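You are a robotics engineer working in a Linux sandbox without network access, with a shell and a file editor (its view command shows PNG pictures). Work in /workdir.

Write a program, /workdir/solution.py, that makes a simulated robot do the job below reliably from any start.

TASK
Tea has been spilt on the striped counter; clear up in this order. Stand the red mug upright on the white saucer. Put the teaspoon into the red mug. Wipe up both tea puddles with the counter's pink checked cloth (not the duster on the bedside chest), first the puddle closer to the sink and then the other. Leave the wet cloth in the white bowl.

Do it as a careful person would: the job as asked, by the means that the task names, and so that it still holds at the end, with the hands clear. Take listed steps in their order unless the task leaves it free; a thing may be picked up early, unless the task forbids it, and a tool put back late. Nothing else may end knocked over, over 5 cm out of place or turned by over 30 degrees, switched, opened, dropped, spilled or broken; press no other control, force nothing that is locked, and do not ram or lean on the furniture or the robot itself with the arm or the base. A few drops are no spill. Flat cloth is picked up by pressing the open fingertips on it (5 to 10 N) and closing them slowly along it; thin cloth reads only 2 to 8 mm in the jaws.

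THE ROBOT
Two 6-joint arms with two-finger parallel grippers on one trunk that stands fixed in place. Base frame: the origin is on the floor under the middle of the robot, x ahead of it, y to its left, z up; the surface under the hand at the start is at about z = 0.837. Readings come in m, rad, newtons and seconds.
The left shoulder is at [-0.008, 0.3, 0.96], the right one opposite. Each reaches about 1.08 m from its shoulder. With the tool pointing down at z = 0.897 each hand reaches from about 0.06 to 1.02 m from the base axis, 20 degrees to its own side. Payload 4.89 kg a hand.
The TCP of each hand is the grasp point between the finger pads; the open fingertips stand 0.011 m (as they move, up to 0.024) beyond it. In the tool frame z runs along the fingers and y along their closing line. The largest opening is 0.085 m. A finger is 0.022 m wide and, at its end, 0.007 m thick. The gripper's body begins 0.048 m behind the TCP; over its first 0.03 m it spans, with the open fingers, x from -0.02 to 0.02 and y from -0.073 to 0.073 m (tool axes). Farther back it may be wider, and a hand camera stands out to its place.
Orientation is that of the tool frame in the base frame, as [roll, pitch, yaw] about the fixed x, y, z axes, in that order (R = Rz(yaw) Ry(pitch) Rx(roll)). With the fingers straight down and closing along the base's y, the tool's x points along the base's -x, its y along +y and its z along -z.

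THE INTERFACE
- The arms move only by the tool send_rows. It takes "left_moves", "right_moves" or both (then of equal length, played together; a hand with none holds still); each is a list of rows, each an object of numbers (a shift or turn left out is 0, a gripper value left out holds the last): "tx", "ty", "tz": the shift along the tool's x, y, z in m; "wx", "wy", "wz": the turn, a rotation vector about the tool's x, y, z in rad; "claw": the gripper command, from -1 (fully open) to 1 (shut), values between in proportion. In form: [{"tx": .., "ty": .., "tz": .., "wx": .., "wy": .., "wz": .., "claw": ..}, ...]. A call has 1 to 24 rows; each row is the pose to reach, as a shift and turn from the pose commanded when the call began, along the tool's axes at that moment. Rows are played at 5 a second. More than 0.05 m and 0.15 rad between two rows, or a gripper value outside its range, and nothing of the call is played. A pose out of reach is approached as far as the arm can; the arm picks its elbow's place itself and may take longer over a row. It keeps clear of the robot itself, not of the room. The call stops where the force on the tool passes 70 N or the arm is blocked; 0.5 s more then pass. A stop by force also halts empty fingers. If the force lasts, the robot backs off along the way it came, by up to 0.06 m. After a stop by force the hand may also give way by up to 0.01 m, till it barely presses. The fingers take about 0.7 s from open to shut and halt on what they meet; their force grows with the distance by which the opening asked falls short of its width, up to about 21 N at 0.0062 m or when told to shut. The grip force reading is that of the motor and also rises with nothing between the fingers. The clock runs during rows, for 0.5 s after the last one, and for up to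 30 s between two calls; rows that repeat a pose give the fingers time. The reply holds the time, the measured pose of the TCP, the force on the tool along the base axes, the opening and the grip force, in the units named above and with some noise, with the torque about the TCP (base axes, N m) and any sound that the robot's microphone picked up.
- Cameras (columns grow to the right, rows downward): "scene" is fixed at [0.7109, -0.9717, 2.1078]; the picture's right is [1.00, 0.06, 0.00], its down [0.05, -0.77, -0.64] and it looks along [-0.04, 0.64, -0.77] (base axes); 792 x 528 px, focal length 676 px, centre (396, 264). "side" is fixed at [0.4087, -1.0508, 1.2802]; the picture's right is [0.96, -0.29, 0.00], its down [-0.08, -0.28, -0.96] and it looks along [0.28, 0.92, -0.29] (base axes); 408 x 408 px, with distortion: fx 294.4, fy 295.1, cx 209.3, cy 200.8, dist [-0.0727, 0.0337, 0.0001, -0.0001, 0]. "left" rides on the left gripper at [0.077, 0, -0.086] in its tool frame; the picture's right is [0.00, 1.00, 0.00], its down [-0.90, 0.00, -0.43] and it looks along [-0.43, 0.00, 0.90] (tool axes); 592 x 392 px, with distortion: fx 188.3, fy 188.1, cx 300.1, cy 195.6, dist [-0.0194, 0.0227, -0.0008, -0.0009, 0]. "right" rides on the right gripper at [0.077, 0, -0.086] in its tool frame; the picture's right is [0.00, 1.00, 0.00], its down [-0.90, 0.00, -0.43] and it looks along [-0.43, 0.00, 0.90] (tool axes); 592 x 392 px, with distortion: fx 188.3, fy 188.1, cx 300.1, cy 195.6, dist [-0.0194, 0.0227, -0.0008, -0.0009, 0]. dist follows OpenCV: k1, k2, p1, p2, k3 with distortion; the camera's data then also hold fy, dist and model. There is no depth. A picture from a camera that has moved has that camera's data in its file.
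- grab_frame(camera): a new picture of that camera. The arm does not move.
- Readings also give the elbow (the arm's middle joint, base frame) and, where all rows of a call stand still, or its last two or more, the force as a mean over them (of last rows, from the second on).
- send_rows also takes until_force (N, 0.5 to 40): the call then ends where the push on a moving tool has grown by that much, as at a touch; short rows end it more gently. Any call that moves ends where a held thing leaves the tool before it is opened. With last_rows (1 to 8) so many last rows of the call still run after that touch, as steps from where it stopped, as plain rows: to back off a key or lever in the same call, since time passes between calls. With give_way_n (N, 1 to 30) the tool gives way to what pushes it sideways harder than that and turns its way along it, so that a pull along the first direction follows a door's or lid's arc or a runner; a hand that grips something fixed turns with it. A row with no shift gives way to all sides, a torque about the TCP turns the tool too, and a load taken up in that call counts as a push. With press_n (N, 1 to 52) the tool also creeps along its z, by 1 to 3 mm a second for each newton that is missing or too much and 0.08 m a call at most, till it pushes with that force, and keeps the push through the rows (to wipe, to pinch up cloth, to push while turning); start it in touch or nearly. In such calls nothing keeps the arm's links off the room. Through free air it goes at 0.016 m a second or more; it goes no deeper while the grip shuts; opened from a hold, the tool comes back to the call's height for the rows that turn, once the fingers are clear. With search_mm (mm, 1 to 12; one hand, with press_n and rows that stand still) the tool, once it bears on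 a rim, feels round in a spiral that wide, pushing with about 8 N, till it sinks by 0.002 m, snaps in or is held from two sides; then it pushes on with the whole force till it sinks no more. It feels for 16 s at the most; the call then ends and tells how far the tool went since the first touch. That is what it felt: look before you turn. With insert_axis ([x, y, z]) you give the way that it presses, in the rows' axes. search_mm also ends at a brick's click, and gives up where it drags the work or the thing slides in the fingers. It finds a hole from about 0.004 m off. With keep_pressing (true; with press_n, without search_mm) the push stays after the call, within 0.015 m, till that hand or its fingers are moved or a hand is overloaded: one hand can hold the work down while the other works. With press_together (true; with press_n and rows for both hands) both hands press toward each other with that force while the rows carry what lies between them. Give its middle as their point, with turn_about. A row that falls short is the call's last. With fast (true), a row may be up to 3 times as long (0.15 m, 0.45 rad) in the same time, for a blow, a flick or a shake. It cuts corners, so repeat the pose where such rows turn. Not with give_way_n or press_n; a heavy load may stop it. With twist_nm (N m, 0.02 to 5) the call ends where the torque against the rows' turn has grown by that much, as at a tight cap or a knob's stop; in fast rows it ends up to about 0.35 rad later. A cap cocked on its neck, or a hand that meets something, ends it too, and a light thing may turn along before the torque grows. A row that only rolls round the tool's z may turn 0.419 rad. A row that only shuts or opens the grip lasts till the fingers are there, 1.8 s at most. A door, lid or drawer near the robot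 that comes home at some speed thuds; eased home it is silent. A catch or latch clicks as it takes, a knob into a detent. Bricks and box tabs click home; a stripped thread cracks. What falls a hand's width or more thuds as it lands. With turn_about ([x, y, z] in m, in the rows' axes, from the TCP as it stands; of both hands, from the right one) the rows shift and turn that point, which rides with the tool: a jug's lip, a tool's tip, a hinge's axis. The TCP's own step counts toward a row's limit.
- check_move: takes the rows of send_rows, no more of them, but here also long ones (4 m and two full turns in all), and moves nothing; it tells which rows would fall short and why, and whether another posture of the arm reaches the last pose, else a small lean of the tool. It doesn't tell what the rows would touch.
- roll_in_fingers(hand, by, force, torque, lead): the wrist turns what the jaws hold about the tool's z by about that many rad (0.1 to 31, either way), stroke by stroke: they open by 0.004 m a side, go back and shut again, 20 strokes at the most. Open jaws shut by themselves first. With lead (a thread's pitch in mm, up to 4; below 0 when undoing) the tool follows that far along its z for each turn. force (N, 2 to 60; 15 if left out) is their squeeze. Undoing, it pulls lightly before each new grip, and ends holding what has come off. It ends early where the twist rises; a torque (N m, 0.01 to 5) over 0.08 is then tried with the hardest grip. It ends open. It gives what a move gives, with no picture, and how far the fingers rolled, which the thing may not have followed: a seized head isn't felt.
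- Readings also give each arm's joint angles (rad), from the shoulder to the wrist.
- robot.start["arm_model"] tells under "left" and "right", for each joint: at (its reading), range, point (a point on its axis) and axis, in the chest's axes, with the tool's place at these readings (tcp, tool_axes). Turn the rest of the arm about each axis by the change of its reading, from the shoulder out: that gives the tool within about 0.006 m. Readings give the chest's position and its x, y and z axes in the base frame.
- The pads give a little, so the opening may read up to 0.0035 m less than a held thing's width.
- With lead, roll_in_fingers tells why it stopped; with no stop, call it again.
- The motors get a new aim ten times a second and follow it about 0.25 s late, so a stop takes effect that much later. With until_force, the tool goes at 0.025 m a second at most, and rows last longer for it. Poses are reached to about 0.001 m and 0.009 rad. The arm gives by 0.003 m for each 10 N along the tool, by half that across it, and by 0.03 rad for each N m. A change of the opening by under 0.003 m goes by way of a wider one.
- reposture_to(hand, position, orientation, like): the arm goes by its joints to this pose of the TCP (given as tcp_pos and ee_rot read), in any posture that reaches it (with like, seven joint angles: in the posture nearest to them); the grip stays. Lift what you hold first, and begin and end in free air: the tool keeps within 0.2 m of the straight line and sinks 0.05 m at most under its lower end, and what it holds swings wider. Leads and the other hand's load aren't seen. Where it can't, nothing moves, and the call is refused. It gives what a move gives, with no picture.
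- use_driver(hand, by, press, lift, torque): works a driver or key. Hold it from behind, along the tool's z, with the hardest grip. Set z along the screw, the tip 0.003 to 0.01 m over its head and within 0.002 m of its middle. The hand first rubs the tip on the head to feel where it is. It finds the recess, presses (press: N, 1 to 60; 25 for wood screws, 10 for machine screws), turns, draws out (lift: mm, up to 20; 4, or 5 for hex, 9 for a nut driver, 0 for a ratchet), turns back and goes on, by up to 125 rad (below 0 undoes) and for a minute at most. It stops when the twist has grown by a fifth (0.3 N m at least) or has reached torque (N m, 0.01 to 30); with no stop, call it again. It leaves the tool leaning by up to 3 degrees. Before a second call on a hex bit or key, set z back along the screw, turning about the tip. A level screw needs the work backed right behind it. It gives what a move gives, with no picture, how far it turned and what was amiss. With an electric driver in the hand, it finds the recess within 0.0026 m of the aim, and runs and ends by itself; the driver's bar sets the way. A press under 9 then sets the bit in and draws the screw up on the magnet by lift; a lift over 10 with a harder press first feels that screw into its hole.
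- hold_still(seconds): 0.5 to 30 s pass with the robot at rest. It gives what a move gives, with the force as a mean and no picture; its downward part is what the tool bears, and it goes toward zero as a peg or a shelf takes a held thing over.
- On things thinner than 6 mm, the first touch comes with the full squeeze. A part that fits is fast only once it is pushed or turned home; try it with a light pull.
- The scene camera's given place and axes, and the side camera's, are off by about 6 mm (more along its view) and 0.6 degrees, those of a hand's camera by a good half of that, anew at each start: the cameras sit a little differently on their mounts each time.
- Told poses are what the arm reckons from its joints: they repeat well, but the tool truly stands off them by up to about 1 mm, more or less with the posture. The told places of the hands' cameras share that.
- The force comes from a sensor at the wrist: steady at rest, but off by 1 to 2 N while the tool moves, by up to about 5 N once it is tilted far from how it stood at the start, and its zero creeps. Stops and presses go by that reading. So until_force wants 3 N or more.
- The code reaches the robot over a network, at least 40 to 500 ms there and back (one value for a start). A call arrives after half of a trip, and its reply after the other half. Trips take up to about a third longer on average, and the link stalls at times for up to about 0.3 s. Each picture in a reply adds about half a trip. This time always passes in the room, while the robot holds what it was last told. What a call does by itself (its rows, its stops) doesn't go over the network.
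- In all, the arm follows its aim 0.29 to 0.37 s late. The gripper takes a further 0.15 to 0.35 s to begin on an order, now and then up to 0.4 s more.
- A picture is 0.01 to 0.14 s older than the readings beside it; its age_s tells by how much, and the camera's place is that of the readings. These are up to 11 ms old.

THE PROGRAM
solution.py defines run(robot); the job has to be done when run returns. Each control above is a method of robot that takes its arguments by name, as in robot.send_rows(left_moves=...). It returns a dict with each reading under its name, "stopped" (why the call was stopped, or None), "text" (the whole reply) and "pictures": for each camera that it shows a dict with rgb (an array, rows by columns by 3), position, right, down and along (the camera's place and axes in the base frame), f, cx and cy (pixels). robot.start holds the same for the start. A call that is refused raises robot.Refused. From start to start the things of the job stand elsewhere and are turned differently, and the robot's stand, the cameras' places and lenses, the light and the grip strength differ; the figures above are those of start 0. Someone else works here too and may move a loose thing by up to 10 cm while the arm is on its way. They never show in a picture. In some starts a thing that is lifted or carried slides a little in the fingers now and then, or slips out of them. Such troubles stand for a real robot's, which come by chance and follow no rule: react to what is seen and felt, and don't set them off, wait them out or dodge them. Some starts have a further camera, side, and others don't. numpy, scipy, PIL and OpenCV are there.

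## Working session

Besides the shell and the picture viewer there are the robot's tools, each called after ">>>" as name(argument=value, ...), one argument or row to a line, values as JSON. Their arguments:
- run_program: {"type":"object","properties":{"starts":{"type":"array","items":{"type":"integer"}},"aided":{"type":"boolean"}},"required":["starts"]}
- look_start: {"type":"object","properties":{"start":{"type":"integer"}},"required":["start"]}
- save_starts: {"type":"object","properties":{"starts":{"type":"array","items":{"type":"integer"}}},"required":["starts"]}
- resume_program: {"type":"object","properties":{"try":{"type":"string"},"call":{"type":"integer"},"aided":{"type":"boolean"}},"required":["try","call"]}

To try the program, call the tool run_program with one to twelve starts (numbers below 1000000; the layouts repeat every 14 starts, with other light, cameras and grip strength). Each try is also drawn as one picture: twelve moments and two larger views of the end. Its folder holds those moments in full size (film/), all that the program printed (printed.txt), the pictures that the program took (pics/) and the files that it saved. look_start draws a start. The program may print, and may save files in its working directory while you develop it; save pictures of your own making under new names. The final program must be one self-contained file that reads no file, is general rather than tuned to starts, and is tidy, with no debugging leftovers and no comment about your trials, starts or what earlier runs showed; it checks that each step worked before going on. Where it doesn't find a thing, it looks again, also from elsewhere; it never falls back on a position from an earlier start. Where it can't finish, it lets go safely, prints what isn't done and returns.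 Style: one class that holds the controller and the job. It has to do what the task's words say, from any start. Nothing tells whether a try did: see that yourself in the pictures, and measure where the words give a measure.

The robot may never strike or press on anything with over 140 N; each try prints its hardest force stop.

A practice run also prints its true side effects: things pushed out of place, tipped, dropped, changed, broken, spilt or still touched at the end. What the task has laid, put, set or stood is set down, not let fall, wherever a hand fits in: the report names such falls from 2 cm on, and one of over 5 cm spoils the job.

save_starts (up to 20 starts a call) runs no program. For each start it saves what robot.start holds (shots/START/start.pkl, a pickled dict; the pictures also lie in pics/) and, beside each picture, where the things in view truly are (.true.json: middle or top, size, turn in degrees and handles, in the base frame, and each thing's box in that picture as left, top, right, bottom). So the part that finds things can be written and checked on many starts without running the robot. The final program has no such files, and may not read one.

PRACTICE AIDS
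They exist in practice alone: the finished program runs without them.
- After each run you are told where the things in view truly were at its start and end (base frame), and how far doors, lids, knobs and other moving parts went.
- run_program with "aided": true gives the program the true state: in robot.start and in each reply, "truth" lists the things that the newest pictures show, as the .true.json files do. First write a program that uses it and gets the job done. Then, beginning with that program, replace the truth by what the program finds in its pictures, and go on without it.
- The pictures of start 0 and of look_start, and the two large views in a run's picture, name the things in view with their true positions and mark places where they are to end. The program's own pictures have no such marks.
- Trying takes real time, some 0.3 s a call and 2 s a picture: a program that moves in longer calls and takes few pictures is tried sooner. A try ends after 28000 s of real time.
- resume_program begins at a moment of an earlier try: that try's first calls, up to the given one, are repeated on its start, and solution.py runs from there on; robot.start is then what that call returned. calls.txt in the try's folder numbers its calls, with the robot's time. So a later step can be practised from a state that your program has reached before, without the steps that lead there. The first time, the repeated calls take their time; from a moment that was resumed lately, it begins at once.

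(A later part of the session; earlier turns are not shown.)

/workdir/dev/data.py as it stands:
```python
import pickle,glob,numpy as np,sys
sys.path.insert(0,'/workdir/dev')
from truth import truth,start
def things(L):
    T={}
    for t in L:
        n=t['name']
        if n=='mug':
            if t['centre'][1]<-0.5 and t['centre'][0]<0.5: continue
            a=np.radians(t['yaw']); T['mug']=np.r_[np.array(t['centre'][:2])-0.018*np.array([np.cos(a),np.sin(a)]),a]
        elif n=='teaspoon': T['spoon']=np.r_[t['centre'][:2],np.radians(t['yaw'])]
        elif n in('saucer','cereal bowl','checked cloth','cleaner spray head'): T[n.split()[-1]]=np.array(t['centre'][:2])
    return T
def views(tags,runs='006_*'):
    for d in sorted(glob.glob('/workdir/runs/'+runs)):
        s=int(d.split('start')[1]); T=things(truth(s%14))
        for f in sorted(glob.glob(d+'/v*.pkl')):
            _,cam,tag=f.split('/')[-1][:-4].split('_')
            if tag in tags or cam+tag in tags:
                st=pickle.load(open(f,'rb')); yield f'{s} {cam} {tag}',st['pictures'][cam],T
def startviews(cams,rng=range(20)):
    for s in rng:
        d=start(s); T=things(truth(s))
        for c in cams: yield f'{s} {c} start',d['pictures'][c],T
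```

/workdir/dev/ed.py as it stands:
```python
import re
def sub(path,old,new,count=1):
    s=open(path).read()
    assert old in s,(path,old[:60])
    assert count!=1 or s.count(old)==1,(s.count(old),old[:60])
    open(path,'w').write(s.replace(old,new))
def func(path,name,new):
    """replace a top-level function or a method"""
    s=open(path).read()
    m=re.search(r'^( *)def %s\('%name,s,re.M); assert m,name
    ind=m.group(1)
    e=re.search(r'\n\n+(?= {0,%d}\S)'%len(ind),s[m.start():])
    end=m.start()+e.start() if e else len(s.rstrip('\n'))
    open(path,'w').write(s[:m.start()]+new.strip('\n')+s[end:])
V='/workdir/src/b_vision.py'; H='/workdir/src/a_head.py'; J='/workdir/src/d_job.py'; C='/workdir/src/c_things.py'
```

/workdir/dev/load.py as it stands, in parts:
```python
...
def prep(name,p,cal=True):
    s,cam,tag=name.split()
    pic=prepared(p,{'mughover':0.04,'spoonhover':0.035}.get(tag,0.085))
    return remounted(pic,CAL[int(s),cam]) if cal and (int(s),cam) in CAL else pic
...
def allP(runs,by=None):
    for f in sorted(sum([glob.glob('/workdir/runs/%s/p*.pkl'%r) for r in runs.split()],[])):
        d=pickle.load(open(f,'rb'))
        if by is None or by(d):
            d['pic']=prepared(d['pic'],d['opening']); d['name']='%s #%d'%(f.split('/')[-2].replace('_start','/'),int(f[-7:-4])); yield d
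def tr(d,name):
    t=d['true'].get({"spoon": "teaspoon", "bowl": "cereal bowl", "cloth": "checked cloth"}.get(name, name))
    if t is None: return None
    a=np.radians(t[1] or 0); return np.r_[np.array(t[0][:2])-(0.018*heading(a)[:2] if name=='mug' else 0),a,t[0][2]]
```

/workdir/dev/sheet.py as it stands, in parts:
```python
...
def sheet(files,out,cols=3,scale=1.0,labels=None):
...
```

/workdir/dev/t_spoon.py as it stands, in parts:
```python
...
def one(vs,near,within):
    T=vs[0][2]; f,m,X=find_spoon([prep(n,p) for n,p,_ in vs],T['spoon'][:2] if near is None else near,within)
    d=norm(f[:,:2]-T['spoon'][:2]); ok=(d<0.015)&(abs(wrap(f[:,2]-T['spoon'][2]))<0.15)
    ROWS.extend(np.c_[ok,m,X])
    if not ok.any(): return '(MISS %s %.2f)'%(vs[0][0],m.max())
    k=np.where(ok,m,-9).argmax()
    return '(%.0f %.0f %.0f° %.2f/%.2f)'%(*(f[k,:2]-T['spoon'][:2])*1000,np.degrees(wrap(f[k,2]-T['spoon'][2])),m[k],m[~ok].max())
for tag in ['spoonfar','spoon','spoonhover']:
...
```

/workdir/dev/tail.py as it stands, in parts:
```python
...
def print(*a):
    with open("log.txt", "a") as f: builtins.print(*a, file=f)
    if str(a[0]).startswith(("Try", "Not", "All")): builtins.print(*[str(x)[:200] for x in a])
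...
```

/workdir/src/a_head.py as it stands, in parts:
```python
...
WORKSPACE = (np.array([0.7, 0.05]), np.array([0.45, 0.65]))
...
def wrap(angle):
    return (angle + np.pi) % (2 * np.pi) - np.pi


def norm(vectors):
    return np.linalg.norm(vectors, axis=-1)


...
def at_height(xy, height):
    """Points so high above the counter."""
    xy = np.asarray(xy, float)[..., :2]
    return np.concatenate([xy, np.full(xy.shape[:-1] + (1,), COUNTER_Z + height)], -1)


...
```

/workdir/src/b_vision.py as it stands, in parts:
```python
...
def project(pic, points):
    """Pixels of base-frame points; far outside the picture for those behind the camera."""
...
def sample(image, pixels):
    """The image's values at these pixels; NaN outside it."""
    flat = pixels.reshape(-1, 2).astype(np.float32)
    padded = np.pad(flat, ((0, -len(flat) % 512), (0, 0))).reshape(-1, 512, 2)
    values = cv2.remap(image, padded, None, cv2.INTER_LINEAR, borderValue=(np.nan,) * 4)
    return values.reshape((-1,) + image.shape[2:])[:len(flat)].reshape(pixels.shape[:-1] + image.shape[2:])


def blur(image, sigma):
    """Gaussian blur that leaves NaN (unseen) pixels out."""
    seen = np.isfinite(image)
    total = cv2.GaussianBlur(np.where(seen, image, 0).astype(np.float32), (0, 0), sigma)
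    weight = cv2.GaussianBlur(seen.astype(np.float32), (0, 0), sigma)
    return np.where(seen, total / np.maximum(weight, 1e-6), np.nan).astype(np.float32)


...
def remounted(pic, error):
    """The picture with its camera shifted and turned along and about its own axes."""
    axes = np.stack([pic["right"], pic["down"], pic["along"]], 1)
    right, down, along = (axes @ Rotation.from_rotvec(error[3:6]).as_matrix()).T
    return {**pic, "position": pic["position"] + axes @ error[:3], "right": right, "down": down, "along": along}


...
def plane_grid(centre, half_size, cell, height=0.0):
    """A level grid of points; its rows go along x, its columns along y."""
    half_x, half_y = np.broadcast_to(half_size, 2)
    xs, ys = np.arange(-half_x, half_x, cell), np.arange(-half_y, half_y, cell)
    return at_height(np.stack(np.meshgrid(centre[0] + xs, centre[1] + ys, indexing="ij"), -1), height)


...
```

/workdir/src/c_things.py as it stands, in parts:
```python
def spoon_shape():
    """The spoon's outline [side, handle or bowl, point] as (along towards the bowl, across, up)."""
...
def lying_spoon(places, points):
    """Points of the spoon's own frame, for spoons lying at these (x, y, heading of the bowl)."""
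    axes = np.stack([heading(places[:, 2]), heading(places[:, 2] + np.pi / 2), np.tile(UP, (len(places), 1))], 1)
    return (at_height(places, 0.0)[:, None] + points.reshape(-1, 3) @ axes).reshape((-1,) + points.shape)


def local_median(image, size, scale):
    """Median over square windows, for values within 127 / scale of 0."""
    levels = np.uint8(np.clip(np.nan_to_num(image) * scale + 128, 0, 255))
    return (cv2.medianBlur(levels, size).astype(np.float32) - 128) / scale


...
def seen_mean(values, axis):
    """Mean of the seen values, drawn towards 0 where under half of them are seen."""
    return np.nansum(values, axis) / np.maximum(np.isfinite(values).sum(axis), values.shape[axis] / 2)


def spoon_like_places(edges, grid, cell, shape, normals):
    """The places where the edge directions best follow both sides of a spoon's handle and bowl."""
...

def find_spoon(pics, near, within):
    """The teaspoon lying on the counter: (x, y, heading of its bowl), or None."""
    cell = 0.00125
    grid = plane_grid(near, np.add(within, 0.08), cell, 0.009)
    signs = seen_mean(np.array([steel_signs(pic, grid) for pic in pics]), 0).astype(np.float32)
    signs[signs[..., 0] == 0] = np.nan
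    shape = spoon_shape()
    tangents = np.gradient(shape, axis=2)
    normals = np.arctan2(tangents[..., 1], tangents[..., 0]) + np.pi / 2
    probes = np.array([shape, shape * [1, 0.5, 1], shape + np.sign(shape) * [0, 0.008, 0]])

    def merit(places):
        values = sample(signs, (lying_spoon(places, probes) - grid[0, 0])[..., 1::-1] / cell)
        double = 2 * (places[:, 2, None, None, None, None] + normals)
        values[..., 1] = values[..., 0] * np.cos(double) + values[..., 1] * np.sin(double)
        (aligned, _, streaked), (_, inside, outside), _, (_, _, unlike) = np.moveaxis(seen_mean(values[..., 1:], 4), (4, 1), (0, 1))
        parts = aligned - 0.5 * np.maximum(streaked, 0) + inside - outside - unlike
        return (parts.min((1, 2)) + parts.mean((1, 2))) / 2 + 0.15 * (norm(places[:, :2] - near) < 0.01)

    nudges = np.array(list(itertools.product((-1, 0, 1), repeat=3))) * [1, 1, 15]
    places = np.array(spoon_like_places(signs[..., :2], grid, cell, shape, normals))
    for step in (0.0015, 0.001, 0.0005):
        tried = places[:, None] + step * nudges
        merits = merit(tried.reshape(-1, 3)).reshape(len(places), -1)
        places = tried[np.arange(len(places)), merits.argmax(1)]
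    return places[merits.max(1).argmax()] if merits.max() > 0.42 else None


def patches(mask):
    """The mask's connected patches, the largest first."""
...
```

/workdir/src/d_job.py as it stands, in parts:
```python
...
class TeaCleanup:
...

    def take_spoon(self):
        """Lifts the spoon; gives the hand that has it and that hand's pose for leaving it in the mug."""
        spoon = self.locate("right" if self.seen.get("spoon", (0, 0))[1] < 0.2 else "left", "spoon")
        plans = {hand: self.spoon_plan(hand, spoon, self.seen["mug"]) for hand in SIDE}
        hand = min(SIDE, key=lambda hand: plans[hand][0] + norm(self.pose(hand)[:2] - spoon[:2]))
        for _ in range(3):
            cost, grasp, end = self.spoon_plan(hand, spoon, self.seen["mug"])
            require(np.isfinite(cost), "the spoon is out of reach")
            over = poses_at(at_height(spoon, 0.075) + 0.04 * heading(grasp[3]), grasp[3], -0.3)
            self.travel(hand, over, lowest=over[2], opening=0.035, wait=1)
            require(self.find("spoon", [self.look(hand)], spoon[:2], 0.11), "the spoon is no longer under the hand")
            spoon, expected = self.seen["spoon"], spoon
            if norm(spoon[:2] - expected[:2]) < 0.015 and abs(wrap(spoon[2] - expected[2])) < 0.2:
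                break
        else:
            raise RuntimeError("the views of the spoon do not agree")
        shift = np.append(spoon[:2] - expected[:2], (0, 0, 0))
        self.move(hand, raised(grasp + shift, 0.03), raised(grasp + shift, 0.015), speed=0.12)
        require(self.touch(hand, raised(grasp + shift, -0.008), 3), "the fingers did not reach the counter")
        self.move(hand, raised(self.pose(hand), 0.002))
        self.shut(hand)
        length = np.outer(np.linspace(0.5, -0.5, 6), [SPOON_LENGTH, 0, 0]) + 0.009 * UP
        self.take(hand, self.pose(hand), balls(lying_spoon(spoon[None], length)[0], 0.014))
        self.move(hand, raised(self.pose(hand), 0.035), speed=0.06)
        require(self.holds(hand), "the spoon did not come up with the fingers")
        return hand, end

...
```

View /workdir/dev/a.png

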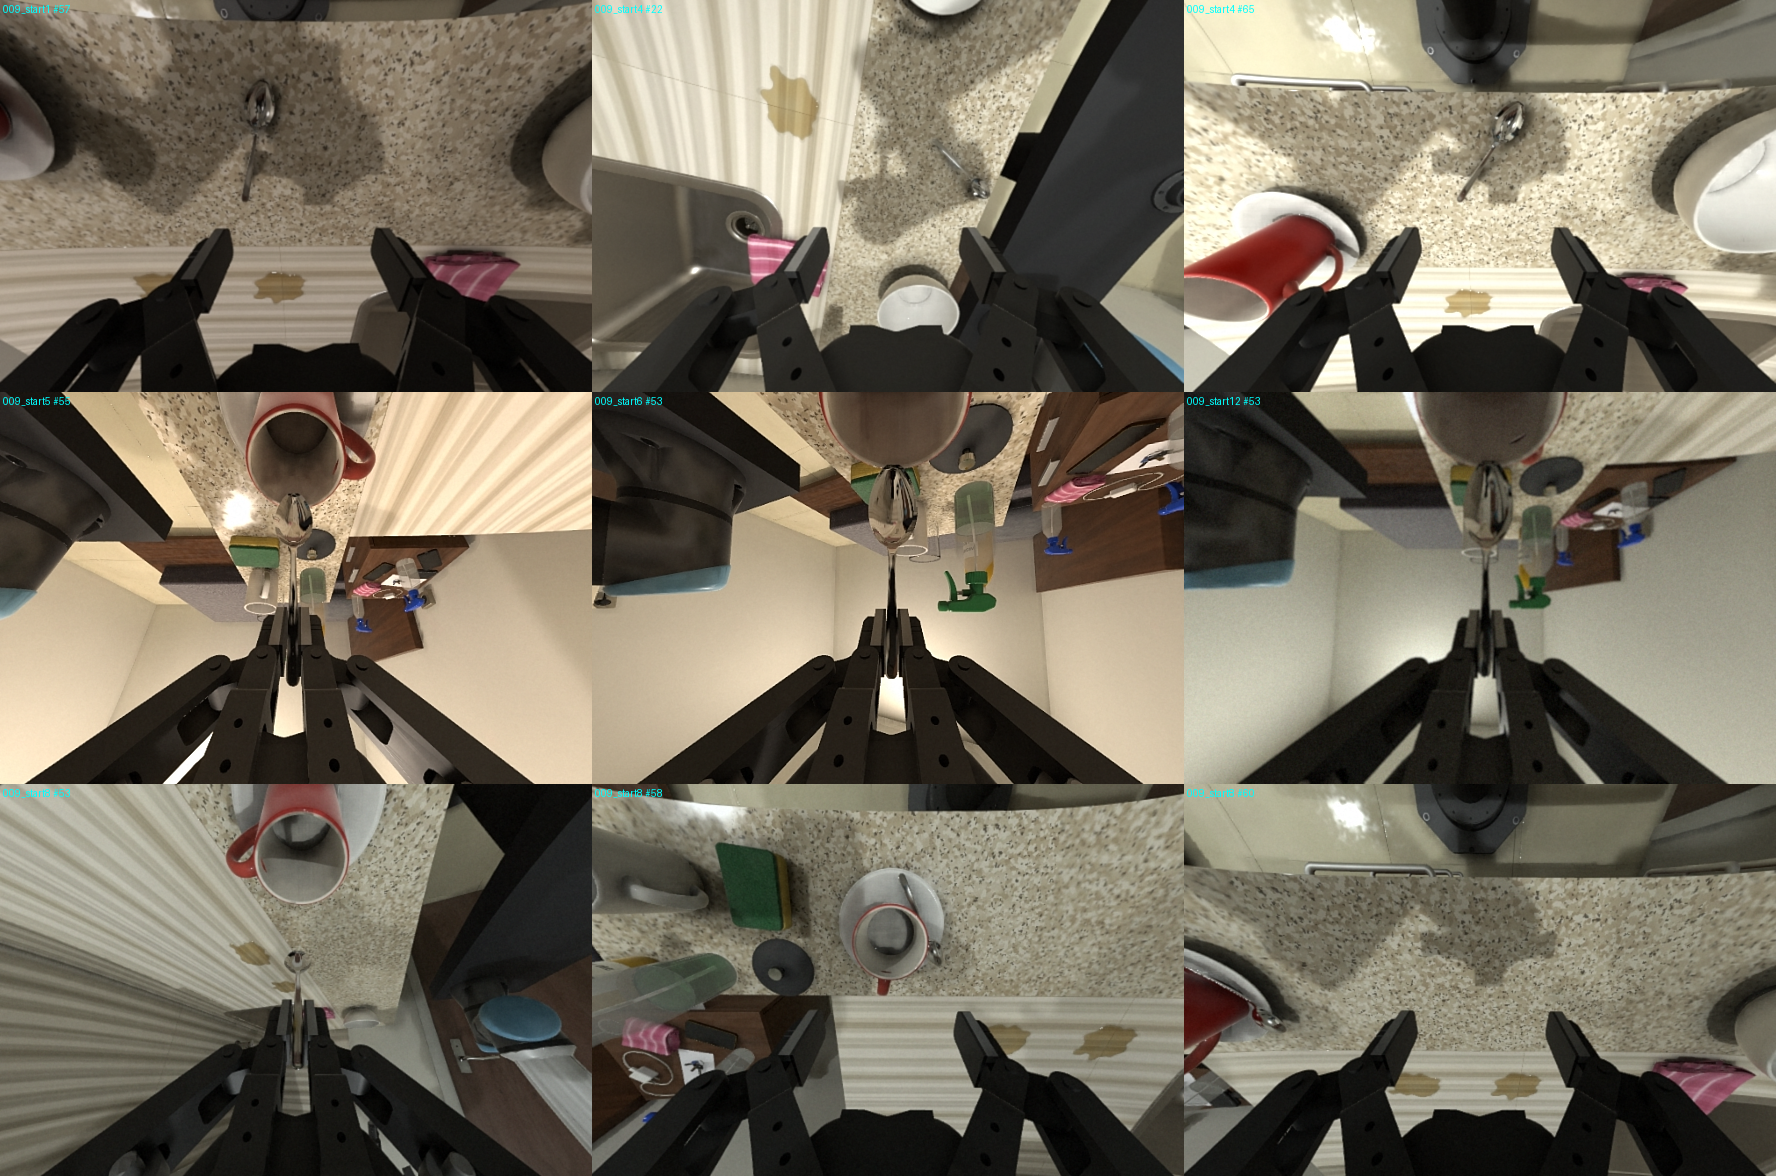

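```bash
cd /workdir/dev; cat > t_sp2.py <<'E'
from load import *
import load,re,sys
src=open('/workdir/src/c_things.py').read()
src=src.replace("        return (parts.min((1, 2))","        merit.f=np.stack([aligned,streaked,inside,outside,unlike],1)\n        return (parts.min((1, 2))")
src=src.replace("    return places[merits.max(1).argmax()] if","    m=merit(places); return places,m,merit.f\n    return places[merits.max(1).argmax()] if")
exec(src)
L=[];N=[]
def crop(pic,pl):
    a,b=np.meshgrid(np.arange(-0.09,0.09,0.0006),np.arange(-0.035,0.035,0.0006))
    pts=lying_spoon(pl[None],np.stack([a,b,0*a+0.009],-1))[0]
    return np.uint8(np.clip(np.exp(np.nan_to_num(sample(pic['tone'],project(pic,pts)),nan=-9))*190,0,255))
rows=[]
for d in allP('008* 009*',lambda d:'take_spoon' in d['by'] and d['by'][0]!='survey'):
    t=tr(d,'spoon')
    if t[3]>0.85: continue
    pl,m,F=find_spoon([d['pic']],t[:2]+[0.03,0.02],0.13)
    ok=(norm(pl[:,:2]-t[:2])<0.015)&(abs(wrap(pl[:,2]-t[2]))<0.15)
    k=np.where(ok,m,-9).argmax(); j=np.where(~ok,m,-9).argmax()
    rows.append((m[k] if ok.any() else -1,m[j],d['name'],d['by'][0],F[k],F[j],crop(d['pic'],pl[k] if ok.any() else t[:3]),crop(d['pic'],pl[j])))
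print(*['%.2f/%.2f'%r[:2] for r in rows])
rows.sort(key=lambda r:r[0])
for r in [r for r in rows if not r[2].startswith('009/9')][:10]: print('%.2f'%r[0],r[2],r[3],np.round(r[4].reshape(5,4),2).tolist()); L.append(r[6]); N.append('%.2f '%r[0]+r[2])
rows.sort(key=lambda r:-r[1])
for r in rows[:10]: print('F %.2f'%r[1],r[2],r[3],np.round(r[5].reshape(5,4).astype(float),2).tolist()); L.append(r[7]); N.append('F %.2f '%r[1]+r[2])
sheet(L,'a.png',5,labels=N)
E
sed -i 's/np.round(r\[4\].reshape(5,4),2)/np.round(r[4].reshape(5,4).astype(float),2)/' t_sp2.py; python3 t_sp2.py
```

```text
0.55/0.42 0.72/0.33 0.42/0.30 0.30/0.39 0.50/0.50 0.61/0.35 0.43/0.40 0.79/0.37 0.40/0.24 0.70/0.34 0.38/0.36 0.69/0.46 0.39/0.34 0.49/0.28 0.48/0.46 0.79/0.40 0.39/0.29 0.63/0.43 0.44/0.36 0.77/0.39 0.46/0.28 0.54/0.22 0.50/0.33 0.41/0.27 0.56/0.25 0.32/0.28 0.79/0.39 0.96/0.55 0.42/0.32 0.72/0.35 0.35/0.31 0.61/0.40 0.49/0.42 0.77/0.29 0.57/0.32 -1.00/0.39 0.56/0.33 -1.00/0.42 -1.00/0.29 0.56/0.33 -1.00/0.37 -1.00/0.30 0.54/0.31 -1.00/0.40 -1.00/0.33
0.30 008/2 #44 view [[0.27, 0.5, 0.34, 0.3], [0.01, 0.32, 0.14, 0.15], [0.09, 0.18, 0.19, 0.13], [0.07, 0.15, 0.1, 0.07], [0.0, 0.0, 0.0, 0.0]]
0.32 009/5 #43 view [[0.28, 0.22, 0.26, 0.22], [0.13, 0.04, 0.0, -0.03], [0.16, 0.32, 0.14, 0.24], [0.06, 0.18, 0.08, 0.09], [0.0, 0.0, 0.0, 0.0]]
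0.35 009/7 #43 view [[0.28, 0.33, 0.48, 0.42], [0.13, 0.13, 0.25, 0.24], [0.21, 0.17, 0.21, 0.2], [0.07, 0.06, 0.11, 0.18], [0.0, 0.0, 0.0, 0.0]]
0.38 009/1 #57 view [[0.48, 0.49, 0.51, 0.57], [-0.08, 0.13, -0.08, 0.6], [0.25, 0.24, 0.31, 0.15], [0.09, 0.05, 0.15, 0.2], [0.0, 0.0, 0.0, 0.0]]
0.39 009/11 #43 view [[0.58, 0.39, 0.33, 0.54], [0.07, 0.42, 0.19, 0.09], [0.24, 0.23, 0.29, 0.21], [0.1, 0.14, 0.06, 0.04], [0.0, 0.0, 0.0, 0.0]]
0.39 009/1 #61 view [[0.42, 0.43, 0.32, 0.66], [0.23, 0.16, 0.12, 0.6], [0.2, 0.26, 0.19, 0.16], [0.13, 0.06, 0.07, 0.14], [0.0, 0.0, 0.0, 0.0]]
0.40 009/1 #43 view [[0.29, 0.39, 0.37, 0.52], [0.03, 0.09, 0.06, 0.29], [0.18, 0.21, 0.2, 0.21], [0.08, 0.04, 0.15, 0.18], [0.0, 0.0, 0.0, 0.0]]
0.41 009/4 #67 view [[0.71, 0.55, 0.3, 0.57], [0.04, 0.2, 0.18, 0.64], [0.3, 0.27, 0.32, 0.16], [0.05, 0.06, 0.1, 0.16], [0.0, 0.0, 0.0, 0.0]]
0.42 009/6 #43 view [[0.37, 0.49, 0.35, 0.22], [0.08, 0.07, -0.05, 0.01], [0.13, 0.35, 0.1, 0.27], [0.08, 0.15, 0.07, 0.06], [0.0, 0.0, 0.0, 0.0]]
0.42 008/2 #42 view [[0.43, 0.33, 0.5, 0.42], [-0.02, -0.05, 0.26, 0.08], [0.17, 0.22, 0.19, 0.14], [0.07, 0.04, 0.18, 0.08], [0.0, 0.0, 0.0, 0.0]]
F 0.55 009/5 #47 take_spoon [[0.46, 0.32, 0.49, 0.31], [0.06, -0.01, -0.06, -0.08], [0.2, 0.36, 0.2, 0.34], [0.04, 0.03, 0.07, 0.12], [0.0, 0.0, 0.06, 0.0]]
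F 0.50 008/2 #68 view [[0.54, 0.28, 0.43, 0.53], [0.18, -0.05, 0.13, 0.11], [0.13, 0.24, 0.14, 0.36], [0.12, 0.07, 0.05, 0.04], [0.0, 0.0, 0.0, 0.0]]
F 0.46 009/1 #59 view [[0.36, 0.37, 0.34, 0.28], [0.04, -0.12, 0.0, 0.1], [0.19, 0.16, 0.2, 0.31], [0.05, 0.05, 0.06, 0.09], [0.0, 0.0, 0.0, 0.0]]
F 0.46 009/10 #43 view [[0.4, 0.18, 0.64, 0.29], [0.09, -0.06, -0.05, -0.03], [0.4, 0.33, 0.38, 0.07], [0.08, 0.11, 0.02, 0.04], [0.0, 0.0, 0.0, 0.0]]
F 0.43 009/11 #45 take_spoon [[0.25, 0.38, 0.31, 0.42], [0.05, 0.07, 0.05, -0.05], [0.19, 0.26, 0.19, 0.21], [0.02, 0.16, 0.03, 0.05], [0.0, 0.0, 0.0, 0.0]]
F 0.42 009/8 #43 view [[0.38, 0.41, 0.54, 0.25], [0.38, 0.05, -0.02, 0.0], [0.4, 0.29, 0.34, 0.1], [0.08, 0.16, 0.1, 0.02], [0.0, 0.0, 0.0, 0.0]]
F 0.42 008/0 #41 view [[0.47, 0.33, 0.42, 0.25], [-0.02, 0.06, 0.07, -0.09], [0.25, 0.13, 0.22, 0.28], [0.05, 0.07, 0.07, 0.17], [0.0, 0.0, 0.0, 0.0]]
F 0.42 009/9 #55 take_spoon [[0.45, 0.31, 0.59, 0.38], [0.2, -0.04, 0.18, -0.1], [0.3, 0.14, 0.31, 0.21], [0.13, 0.08, 0.25, 0.13], [0.0, 0.0, 0.04, 0.0]]
F 0.40 009/9 #75 take_spoon [[0.44, 0.28, 0.58, 0.42], [0.19, -0.04, 0.21, -0.08], [0.3, 0.14, 0.32, 0.21], [0.13, 0.09, 0.25, 0.13], [0.0, 0.0, 0.05, 0.0]]
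F 0.40 009/7 #45 take_spoon [[0.22, 0.35, 0.19, 0.37], [0.13, -0.01, -0.01, 0.34], [0.12, 0.16, 0.12, 0.2], [0.09, 0.11, 0.04, 0.05], [0.0, 0.0, 0.0, 0.0]]
```

View /workdir/dev/a.png

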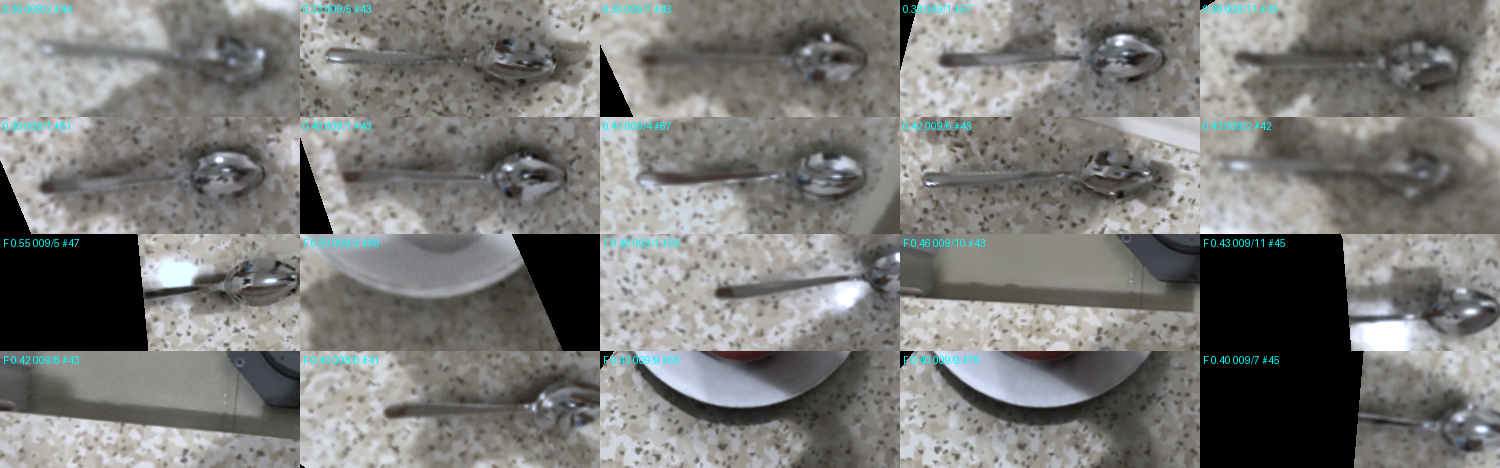

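```bash
cd /workdir/dev; cat > t_sp3.py <<'E'
from load import *
def steel_signs(pic, grid):
    top = sample(pic["tone"], project(pic, grid))
    light, (red, green, blue) = blur(top[..., 1], 0.8), np.moveaxis(blur(top, 1.5), -1, 0)
    edge = (np.gradient(light, axis=0) + 1j * np.gradient(light, axis=1)) ** 2
    edge /= np.abs(edge) + 2 * np.median(np.append(np.abs(edge)[np.isfinite(edge)], 0.001))
    darker = local_median(light, 41, 60) - light
    cool = blue - green - 0.05 * green
    unlike = np.maximum(np.abs(red - green) - 0.1, -1.25 - green)
    fine=np.abs(light-blur(light,3.0))
    return np.dstack([edge.real, edge.imag, np.clip(np.maximum(darker, -darker / 2), 0, 0.4),
                      np.clip(cool, -0.03, 0.12), np.clip(10 * unlike, 0, 1), np.abs(edge), np.clip(fine,0,0.3), np.clip(light,-1.2,0.3)])
def feats(pics,near,within):
    cell = 0.00125
    grid = plane_grid(near, np.add(within, 0.08), cell, 0.009)
    with np.errstate(all='ignore'): signs = seen_mean(np.array([steel_signs(pic, grid) for pic in pics]), 0).astype(np.float32)
    signs[signs[..., 0] == 0] = np.nan
    shape = spoon_shape(); tangents = np.gradient(shape, axis=2)
    normals = np.arctan2(tangents[..., 1], tangents[..., 0]) + np.pi / 2
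    probes = np.array([shape, shape * [1, 0.5, 1], shape + np.sign(shape) * [0, 0.008, 0]])
    def F(places):
        values = sample(signs, (lying_spoon(places, probes) - grid[0, 0])[..., 1::-1] / cell)
        double = 2 * (places[:, 2, None, None, None, None] + normals)
        values[..., 1] = values[..., 0] * np.cos(double) + values[..., 1] * np.sin(double)
        return np.moveaxis(seen_mean(values[..., 1:], 4),4,1)  # n, layer, probe, side, part
    def merit(places):
        f=F(places); parts=f[:,0,0]-0.5*np.maximum(f[:,0,2],0)+f[:,1,1]-f[:,1,2]-f[:,3,2]+4*(f[:,2,1]-f[:,2,2])
        return (parts.min((1, 2)) + parts.mean((1, 2))) / 2
    nudges = np.array(list(itertools.product((-1, 0, 1), repeat=3))) * [1, 1, 15]
    places = np.array(spoon_like_places(signs[..., :2], grid, cell, shape, normals))
    for step in (0.0015, 0.001, 0.0005):
        tried = places[:, None] + step * nudges
        merits = merit(tried.reshape(-1, 3)).reshape(len(places), -1)
        places = tried[np.arange(len(places)), merits.argmax(1)]
    return places,F(places)
R=[]
def add(name,pics,t,near,within):
    pl,F=feats(pics,near,within)
    vis=np.mean([np.isfinite(sample(p['tone'],project(p,lying_spoon(t[None,:3],spoon_shape())))).mean() for p in pics])
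    d=norm(pl[:,:2]-t[:2]); ok=(d<0.01)&(abs(wrap(pl[:,2]-t[2]))<0.15)
    R.append((name,F,np.where(ok,1,np.where(d<0.07,-1,0)),vis if len(pics)==1 else 1))
for run in sorted(glob.glob('/workdir/runs/00[89]*')):
    D=list(allP(run.split('/')[-1])); mount=D[-1]['mount']
    for d in D:
        if d['hand'] not in d['mount']: d['pic']=remounted(d['pic'],mount[d['hand']])
        t=tr(d,'spoon')
        if t is not None and t[3]<0.85 and len(d['load'])==0 and norm(at_height(t,0)-d['pic']['position'])<0.38: add(d['name'],[d['pic']],t,t[:2],0.15)
    add(D[9]['name']+' pooled',[d['pic'] for d in D[:10]],tr(D[9],'spoon'),(0.55,0.05),(0.3,0.6))
for n,p,T in views(['spoon','spoonhover']): add(n,[prep(n,p)],T['spoon'],T['spoon'][:2],0.15)
pickle.dump(R,open('sp.pkl','wb')); print(len(R))
E
time python3 t_sp3.py
cat > t_sp4.py <<'E'
import pickle,numpy as np
from scipy.optimize import minimize
np.set_printoptions(suppress=True,precision=2,linewidth=200)
R=pickle.load(open('sp.pkl','rb'))
print('missed',[(n,round(v,2)) for n,F,y,v in R if v>0.7 and not (y==1).any()])
def X(f):
    A,Cn,Co,U,E,Fi,Li=np.moveaxis(f,1,0)
    d={}
    for k,v in dict(al=A[:,0],alin=A[:,1],st=np.maximum(A[:,2],0),cin=Cn[:,1],cout=Cn[:,2],coin=Co[:,1],coout=np.abs(Co[:,2]),cod=Co[:,1]-Co[:,2],un=U[:,2],ein=E[:,1],eout=E[:,2],fin=Fi[:,1],fout=Fi[:,2],dark=Li[:,2]-Li[:,1]).items():
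        d[k+'.mean']=v.mean((1,2)); d[k+'.min']=v.min((1,2)); d[k+'.max']=v.max((1,2)); d[k+'.h']=v[:,:,0].mean(1); d[k+'.b']=v[:,:,1].mean(1)
    return d
Fs=[];Y=[];NM=[]
for n,F,y,v in R:
    if v>0.7 and (y==1).any():
        k=np.where(y==1,F[:,0,0].mean((1,2)),-9).argmax(); Fs.append(F[k]);Y.append(1);NM.append(n)
    for k in np.where(y==0)[0]: Fs.append(F[k]);Y.append(-1);NM.append(n)
D=X(np.array(Fs,float));Y=np.array(Y);NM=np.array(NM); print((Y>0).sum(),len(Y))
def fit(keys):
    A=np.array([D[k] for k in keys]).T; s=A.std(0); A=np.c_[A/s,np.ones(len(A))]; W=np.where(Y>0,3,1)
    def f(w):
        z=-Y*(A@w); return (W*np.logaddexp(0,z)).sum()+0.5*(w[:-1]**2).sum(), A.T@(-Y*W/(1+np.exp(-z)))+np.r_[w[:-1],0]
    r=minimize(f,np.zeros(A.shape[1]),jac=True); z=A@r.x
    return r.fun,np.r_[r.x[:-1]/s,r.x[-1]],z
if __name__=='__main__':
  keys=[]
  for it in range(7):
    best=min((fit(keys+[k])[0],k) for k in D if k not in keys); keys.append(best[1]); l,w,z=fit(keys)
    print('%.1f'%l,keys,w,'true',np.sort(z[Y>0])[:5],'false',np.sort(z[Y<0])[-5:])
E
python3 t_sp4.py
```

```text
150
missed [('008/2 #42', np.float64(1.0)), ('008/2 #52', np.float64(1.0)), ('009/11 #22', np.float64(0.75)), ('009/6 #43', np.float64(1.0))]
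123 2996
353.4 ['al.mean'] [ 28.43 -13.57] true [-6.22 -5.07 -4.89 -3.14 -3.13] false [2.38 2.44 2.79 4.07 4.5 ]
154.9 ['al.mean', 'cod.min'] [ 24.6  149.04 -12.05] true [-4.32 -4.04 -2.95 -2.28 -1.7 ] false [1.53 1.96 3.2  3.28 3.58]
93.5 ['al.mean', 'cod.min', 'dark.min'] [ 24.81 148.67  10.11 -11.47] true [-3.75 -1.71 -1.01 -0.76 -0.26] false [1.5  1.95 3.36 3.81 7.46]
72.0 ['al.mean', 'cod.min', 'dark.min', 'un.max'] [ 24.04 130.73   7.34  -6.09 -10.41] true [-2.94 -1.51 -0.38 -0.11  0.16] false [1.02 1.29 1.83 3.19 5.43]
53.6 ['al.mean', 'cod.min', 'dark.min', 'un.max', 'eout.min'] [ 23.27 126.44   8.1   -5.87   9.94 -13.65] true [-3.85 -0.08  0.1   0.37  1.29] false [0.01 0.34 0.34 1.54 2.03]
47.9 ['al.mean', 'cod.min', 'dark.min', 'un.max', 'eout.min', 'cod.h'] [ 22.78  86.29   8.45  -5.87  12.08  67.23 -15.13] true [-4.25  0.84  0.89  0.92  1.02] false [-0.56 -0.51  0.56  1.62  2.2 ]
43.2 ['al.mean', 'cod.min', 'dark.min', 'un.max', 'eout.min', 'cod.h', 'al.min'] [ 16.29  85.82   9.31  -5.85  10.79  63.97  10.45 -14.61] true [-3.63  0.33  0.54  1.47  1.51] false [-0.72  0.55  1.13  1.23  1.98]
real	1m3.368s
user	0m58.490s
sys	0m5.726s
```

```bash
cd /workdir/dev; python3 - <<'E'
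from ed import *
s=open(C).read()
i=s.index('def local_median'); j=s.index('def steel_signs'); s=s[:i]+s[j:]; open(C,'w').write(s)
func(C,'steel_signs','''
def steel_signs(pic, grid):
    """Top-view layers: edge direction (two), edge strength, light, greyness, and being unlike the counter."""
    top = sample(pic["tone"], project(pic, grid))
    light, (red, green, blue) = blur(top[..., 1], 0.8), np.moveaxis(blur(top, 1.5), -1, 0)
    edge = (np.gradient(light, axis=0) + 1j * np.gradient(light, axis=1)) ** 2
    edge /= np.nan_to_num(np.abs(edge)) + 2 * np.median(np.append(np.abs(edge)[np.isfinite(edge)], 0.001)) + 1e-6
    unlike = np.maximum(np.abs(red - green) - 0.1, -1.25 - green)
    return np.dstack([edge.real, edge.imag, np.abs(edge), np.clip(light, -1.2, 0.3),
                      np.clip(blue - 1.05 * green, -0.03, 0.12), np.clip(10 * unlike, 0, 1)])
''')
func(C,'find_spoon','''
def find_spoon(pics, near, within):
    """The teaspoon lying on the counter: (x, y, heading of its bowl), or None."""
    cell = 0.00125
    grid = plane_grid(near, np.add(within, 0.08), cell, 0.009)
    signs = seen_mean(np.array([steel_signs(pic, grid) for pic in pics]), 0).astype(np.float32)
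    signs[signs[..., 2] == 0] = np.nan
    shape = spoon_shape()
    tangents = np.gradient(shape, axis=2)
    normals = np.arctan2(tangents[..., 1], tangents[..., 0]) + np.pi / 2
    probes = np.array([shape, shape * [1, 0.5, 1], shape + np.sign(shape) * [0, 0.008, 0]])

    def merit(places):
        values = sample(signs, (lying_spoon(places, probes) - grid[0, 0])[..., 1::-1] / cell)
        double = 2 * (places[:, 2, None, None, None, None] + normals)
        values[..., 0] = values[..., 0] * np.cos(double) + values[..., 1] * np.sin(double)
        outline, inside, outside = seen_mean(values, 4).reshape(len(places), 3, 4, -1).transpose(1, 3, 2, 0)
        aligned, darker, greyer = outline[0], outside[3] - inside[3], inside[4] - outside[4]
        return (0.65 * aligned.mean(0) + 0.4 * aligned.min(0) + 3.5 * greyer.min(0) + 2.5 * greyer[::2].mean(0)
                + 0.35 * darker.min(0) + 0.4 * outside[2].min(0) - 0.3 * outside[5].max(0))

    nudges = np.array(list(itertools.product((-1, 0, 1), repeat=3))) * [1, 1, 20]
    places = np.array(spoon_like_places(signs[..., :2], grid, cell, shape, normals))
    for step in (0.003, 0.002, 0.0015, 0.001, 0.0005):
        tried = places[:, None] + step * nudges
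        merits = merit(tried.reshape(-1, 3)).reshape(len(places), -1)
        places = tried[np.arange(len(places)), merits.argmax(1)]
    return places[merits.max(1).argmax()] if merits.max() > 0.58 else None
''')
E
cat > t_sp2.py <<'E'
from load import *
import load,re,sys
src=open('/workdir/src/c_things.py').read()
src=src.replace("    return places[merits.max(1).argmax()] if","    return places,merits.max(1)\n    return places[merits.max(1).argmax()] if")
exec(src)
def crop(pic,pl):
    a,b=np.meshgrid(np.arange(-0.09,0.09,0.0006),np.arange(-0.035,0.035,0.0006))
    pts=lying_spoon(pl[None],np.stack([a,b,0*a+0.009],-1))[0]
    return np.uint8(np.clip(np.exp(np.nan_to_num(sample(pic['tone'],project(pic,pts)),nan=-9))*190,0,255))
rows=[]
def add(name,pics,t,near,within):
    pl,m=find_spoon(pics,near,within)
    vis=np.max([np.isfinite(sample(p['tone'],project(p,lying_spoon(t[None,:3],spoon_shape())))).mean() for p in pics])
    d=norm(pl[:,:2]-t[:2]); ok=d<0.07
    k=np.where(ok,m,-9).argmax(); j=np.where(~ok,m,-9).argmax()
    rows.append(dict(name=name,t=m[k] if vis>0.7 else 9,f=m[j],d=d[k]*1000,a=np.degrees(wrap(pl[k,2]-t[2])),tc=crop(pics[-1],pl[k]),fc=crop(pics[-1],pl[j]),fp=pl[j]))
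for run in sorted(sum([glob.glob('/workdir/runs/'+a) for a in sys.argv[1:]],[])):
    D=list(allP(run.split('/')[-1])); mount=D[-1]['mount']
    for d in D:
        if d['hand'] not in d['mount']: d['pic']=remounted(d['pic'],mount[d['hand']])
        t=tr(d,'spoon')
        if t is not None and t[3]<0.85 and len(d['load'])==0 and norm(at_height(t,0)-d['pic']['position'])<0.3: add(d['name'],[d['pic']],t,t[:2],0.14)
    t0=time.time(); add(D[9]['name']+' pooled',[d['pic'] for d in D[:10]],tr(D[9],'spoon'),*WORKSPACE); t0=time.time()-t0
print('pooled',*['%.2f/%.2f'%(r['t'],r['f']) for r in rows if 'pooled' in r['name']],t0)
print('true',np.sort([r['t'] for r in rows])[:14]); print('false',np.sort([r['f'] for r in rows])[-14:])
print([(r['name'],round(r['d']),round(r['a']),round(float(r['t']),2)) for r in rows if r['t']<9 and (r['d']>5 or abs(r['a'])>5)])
A=sorted(rows,key=lambda r:r['t'])[:5];B=sorted(rows,key=lambda r:-r['f'])[:5]; print([(r['name'],r['fp']) for r in B])
sheet([r['tc'] for r in A]+[r['fc'] for r in B],'a.png',5,labels=['%.2f %s'%(r['t'],r['name']) for r in A]+['F %.2f %s'%(r['f'],r['name']) for r in B])
E
time python3 t_sp2.py '008*' '009*'
```

```text
pooled 0.95/0.41 0.91/0.40 0.98/0.39 0.95/0.46 1.04/0.42 1.04/0.45 1.03/0.41 0.92/0.42 0.92/0.41 0.97/0.43 0.96/0.41 0.96/0.47 0.97/0.39 0.93/0.34 3.3384954929351807
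true [0.659 0.661 0.667 0.691 0.699 0.711 0.734 0.759 0.76  0.77  0.772 0.779 0.793 0.794]
false [0.484 0.485 0.485 0.507 0.511 0.514 0.516 0.519 0.525 0.548 0.559 0.636 0.641 0.69 ]
[('008/2 #42', 6, 1, 0.7), ('008/2 #44', 6, -3, 0.79), ('009/12 #43', 6, -1, 0.89), ('009/6 #43', 14, 1, 0.73)]
[('009/9 #53', array([0.306, 0.049, 4.772])), ('009/9 #63', array([0.303, 0.051, 4.762])), ('009/9 #73', array([0.303, 0.051, 4.762])), ('008/0 #41', array([ 0.266, -0.041,  4.678])), ('009/7 #43', array([0.311, 0.087, 4.822]))]
real	1m4.894s
user	0m57.828s
sys	0m6.764s
```

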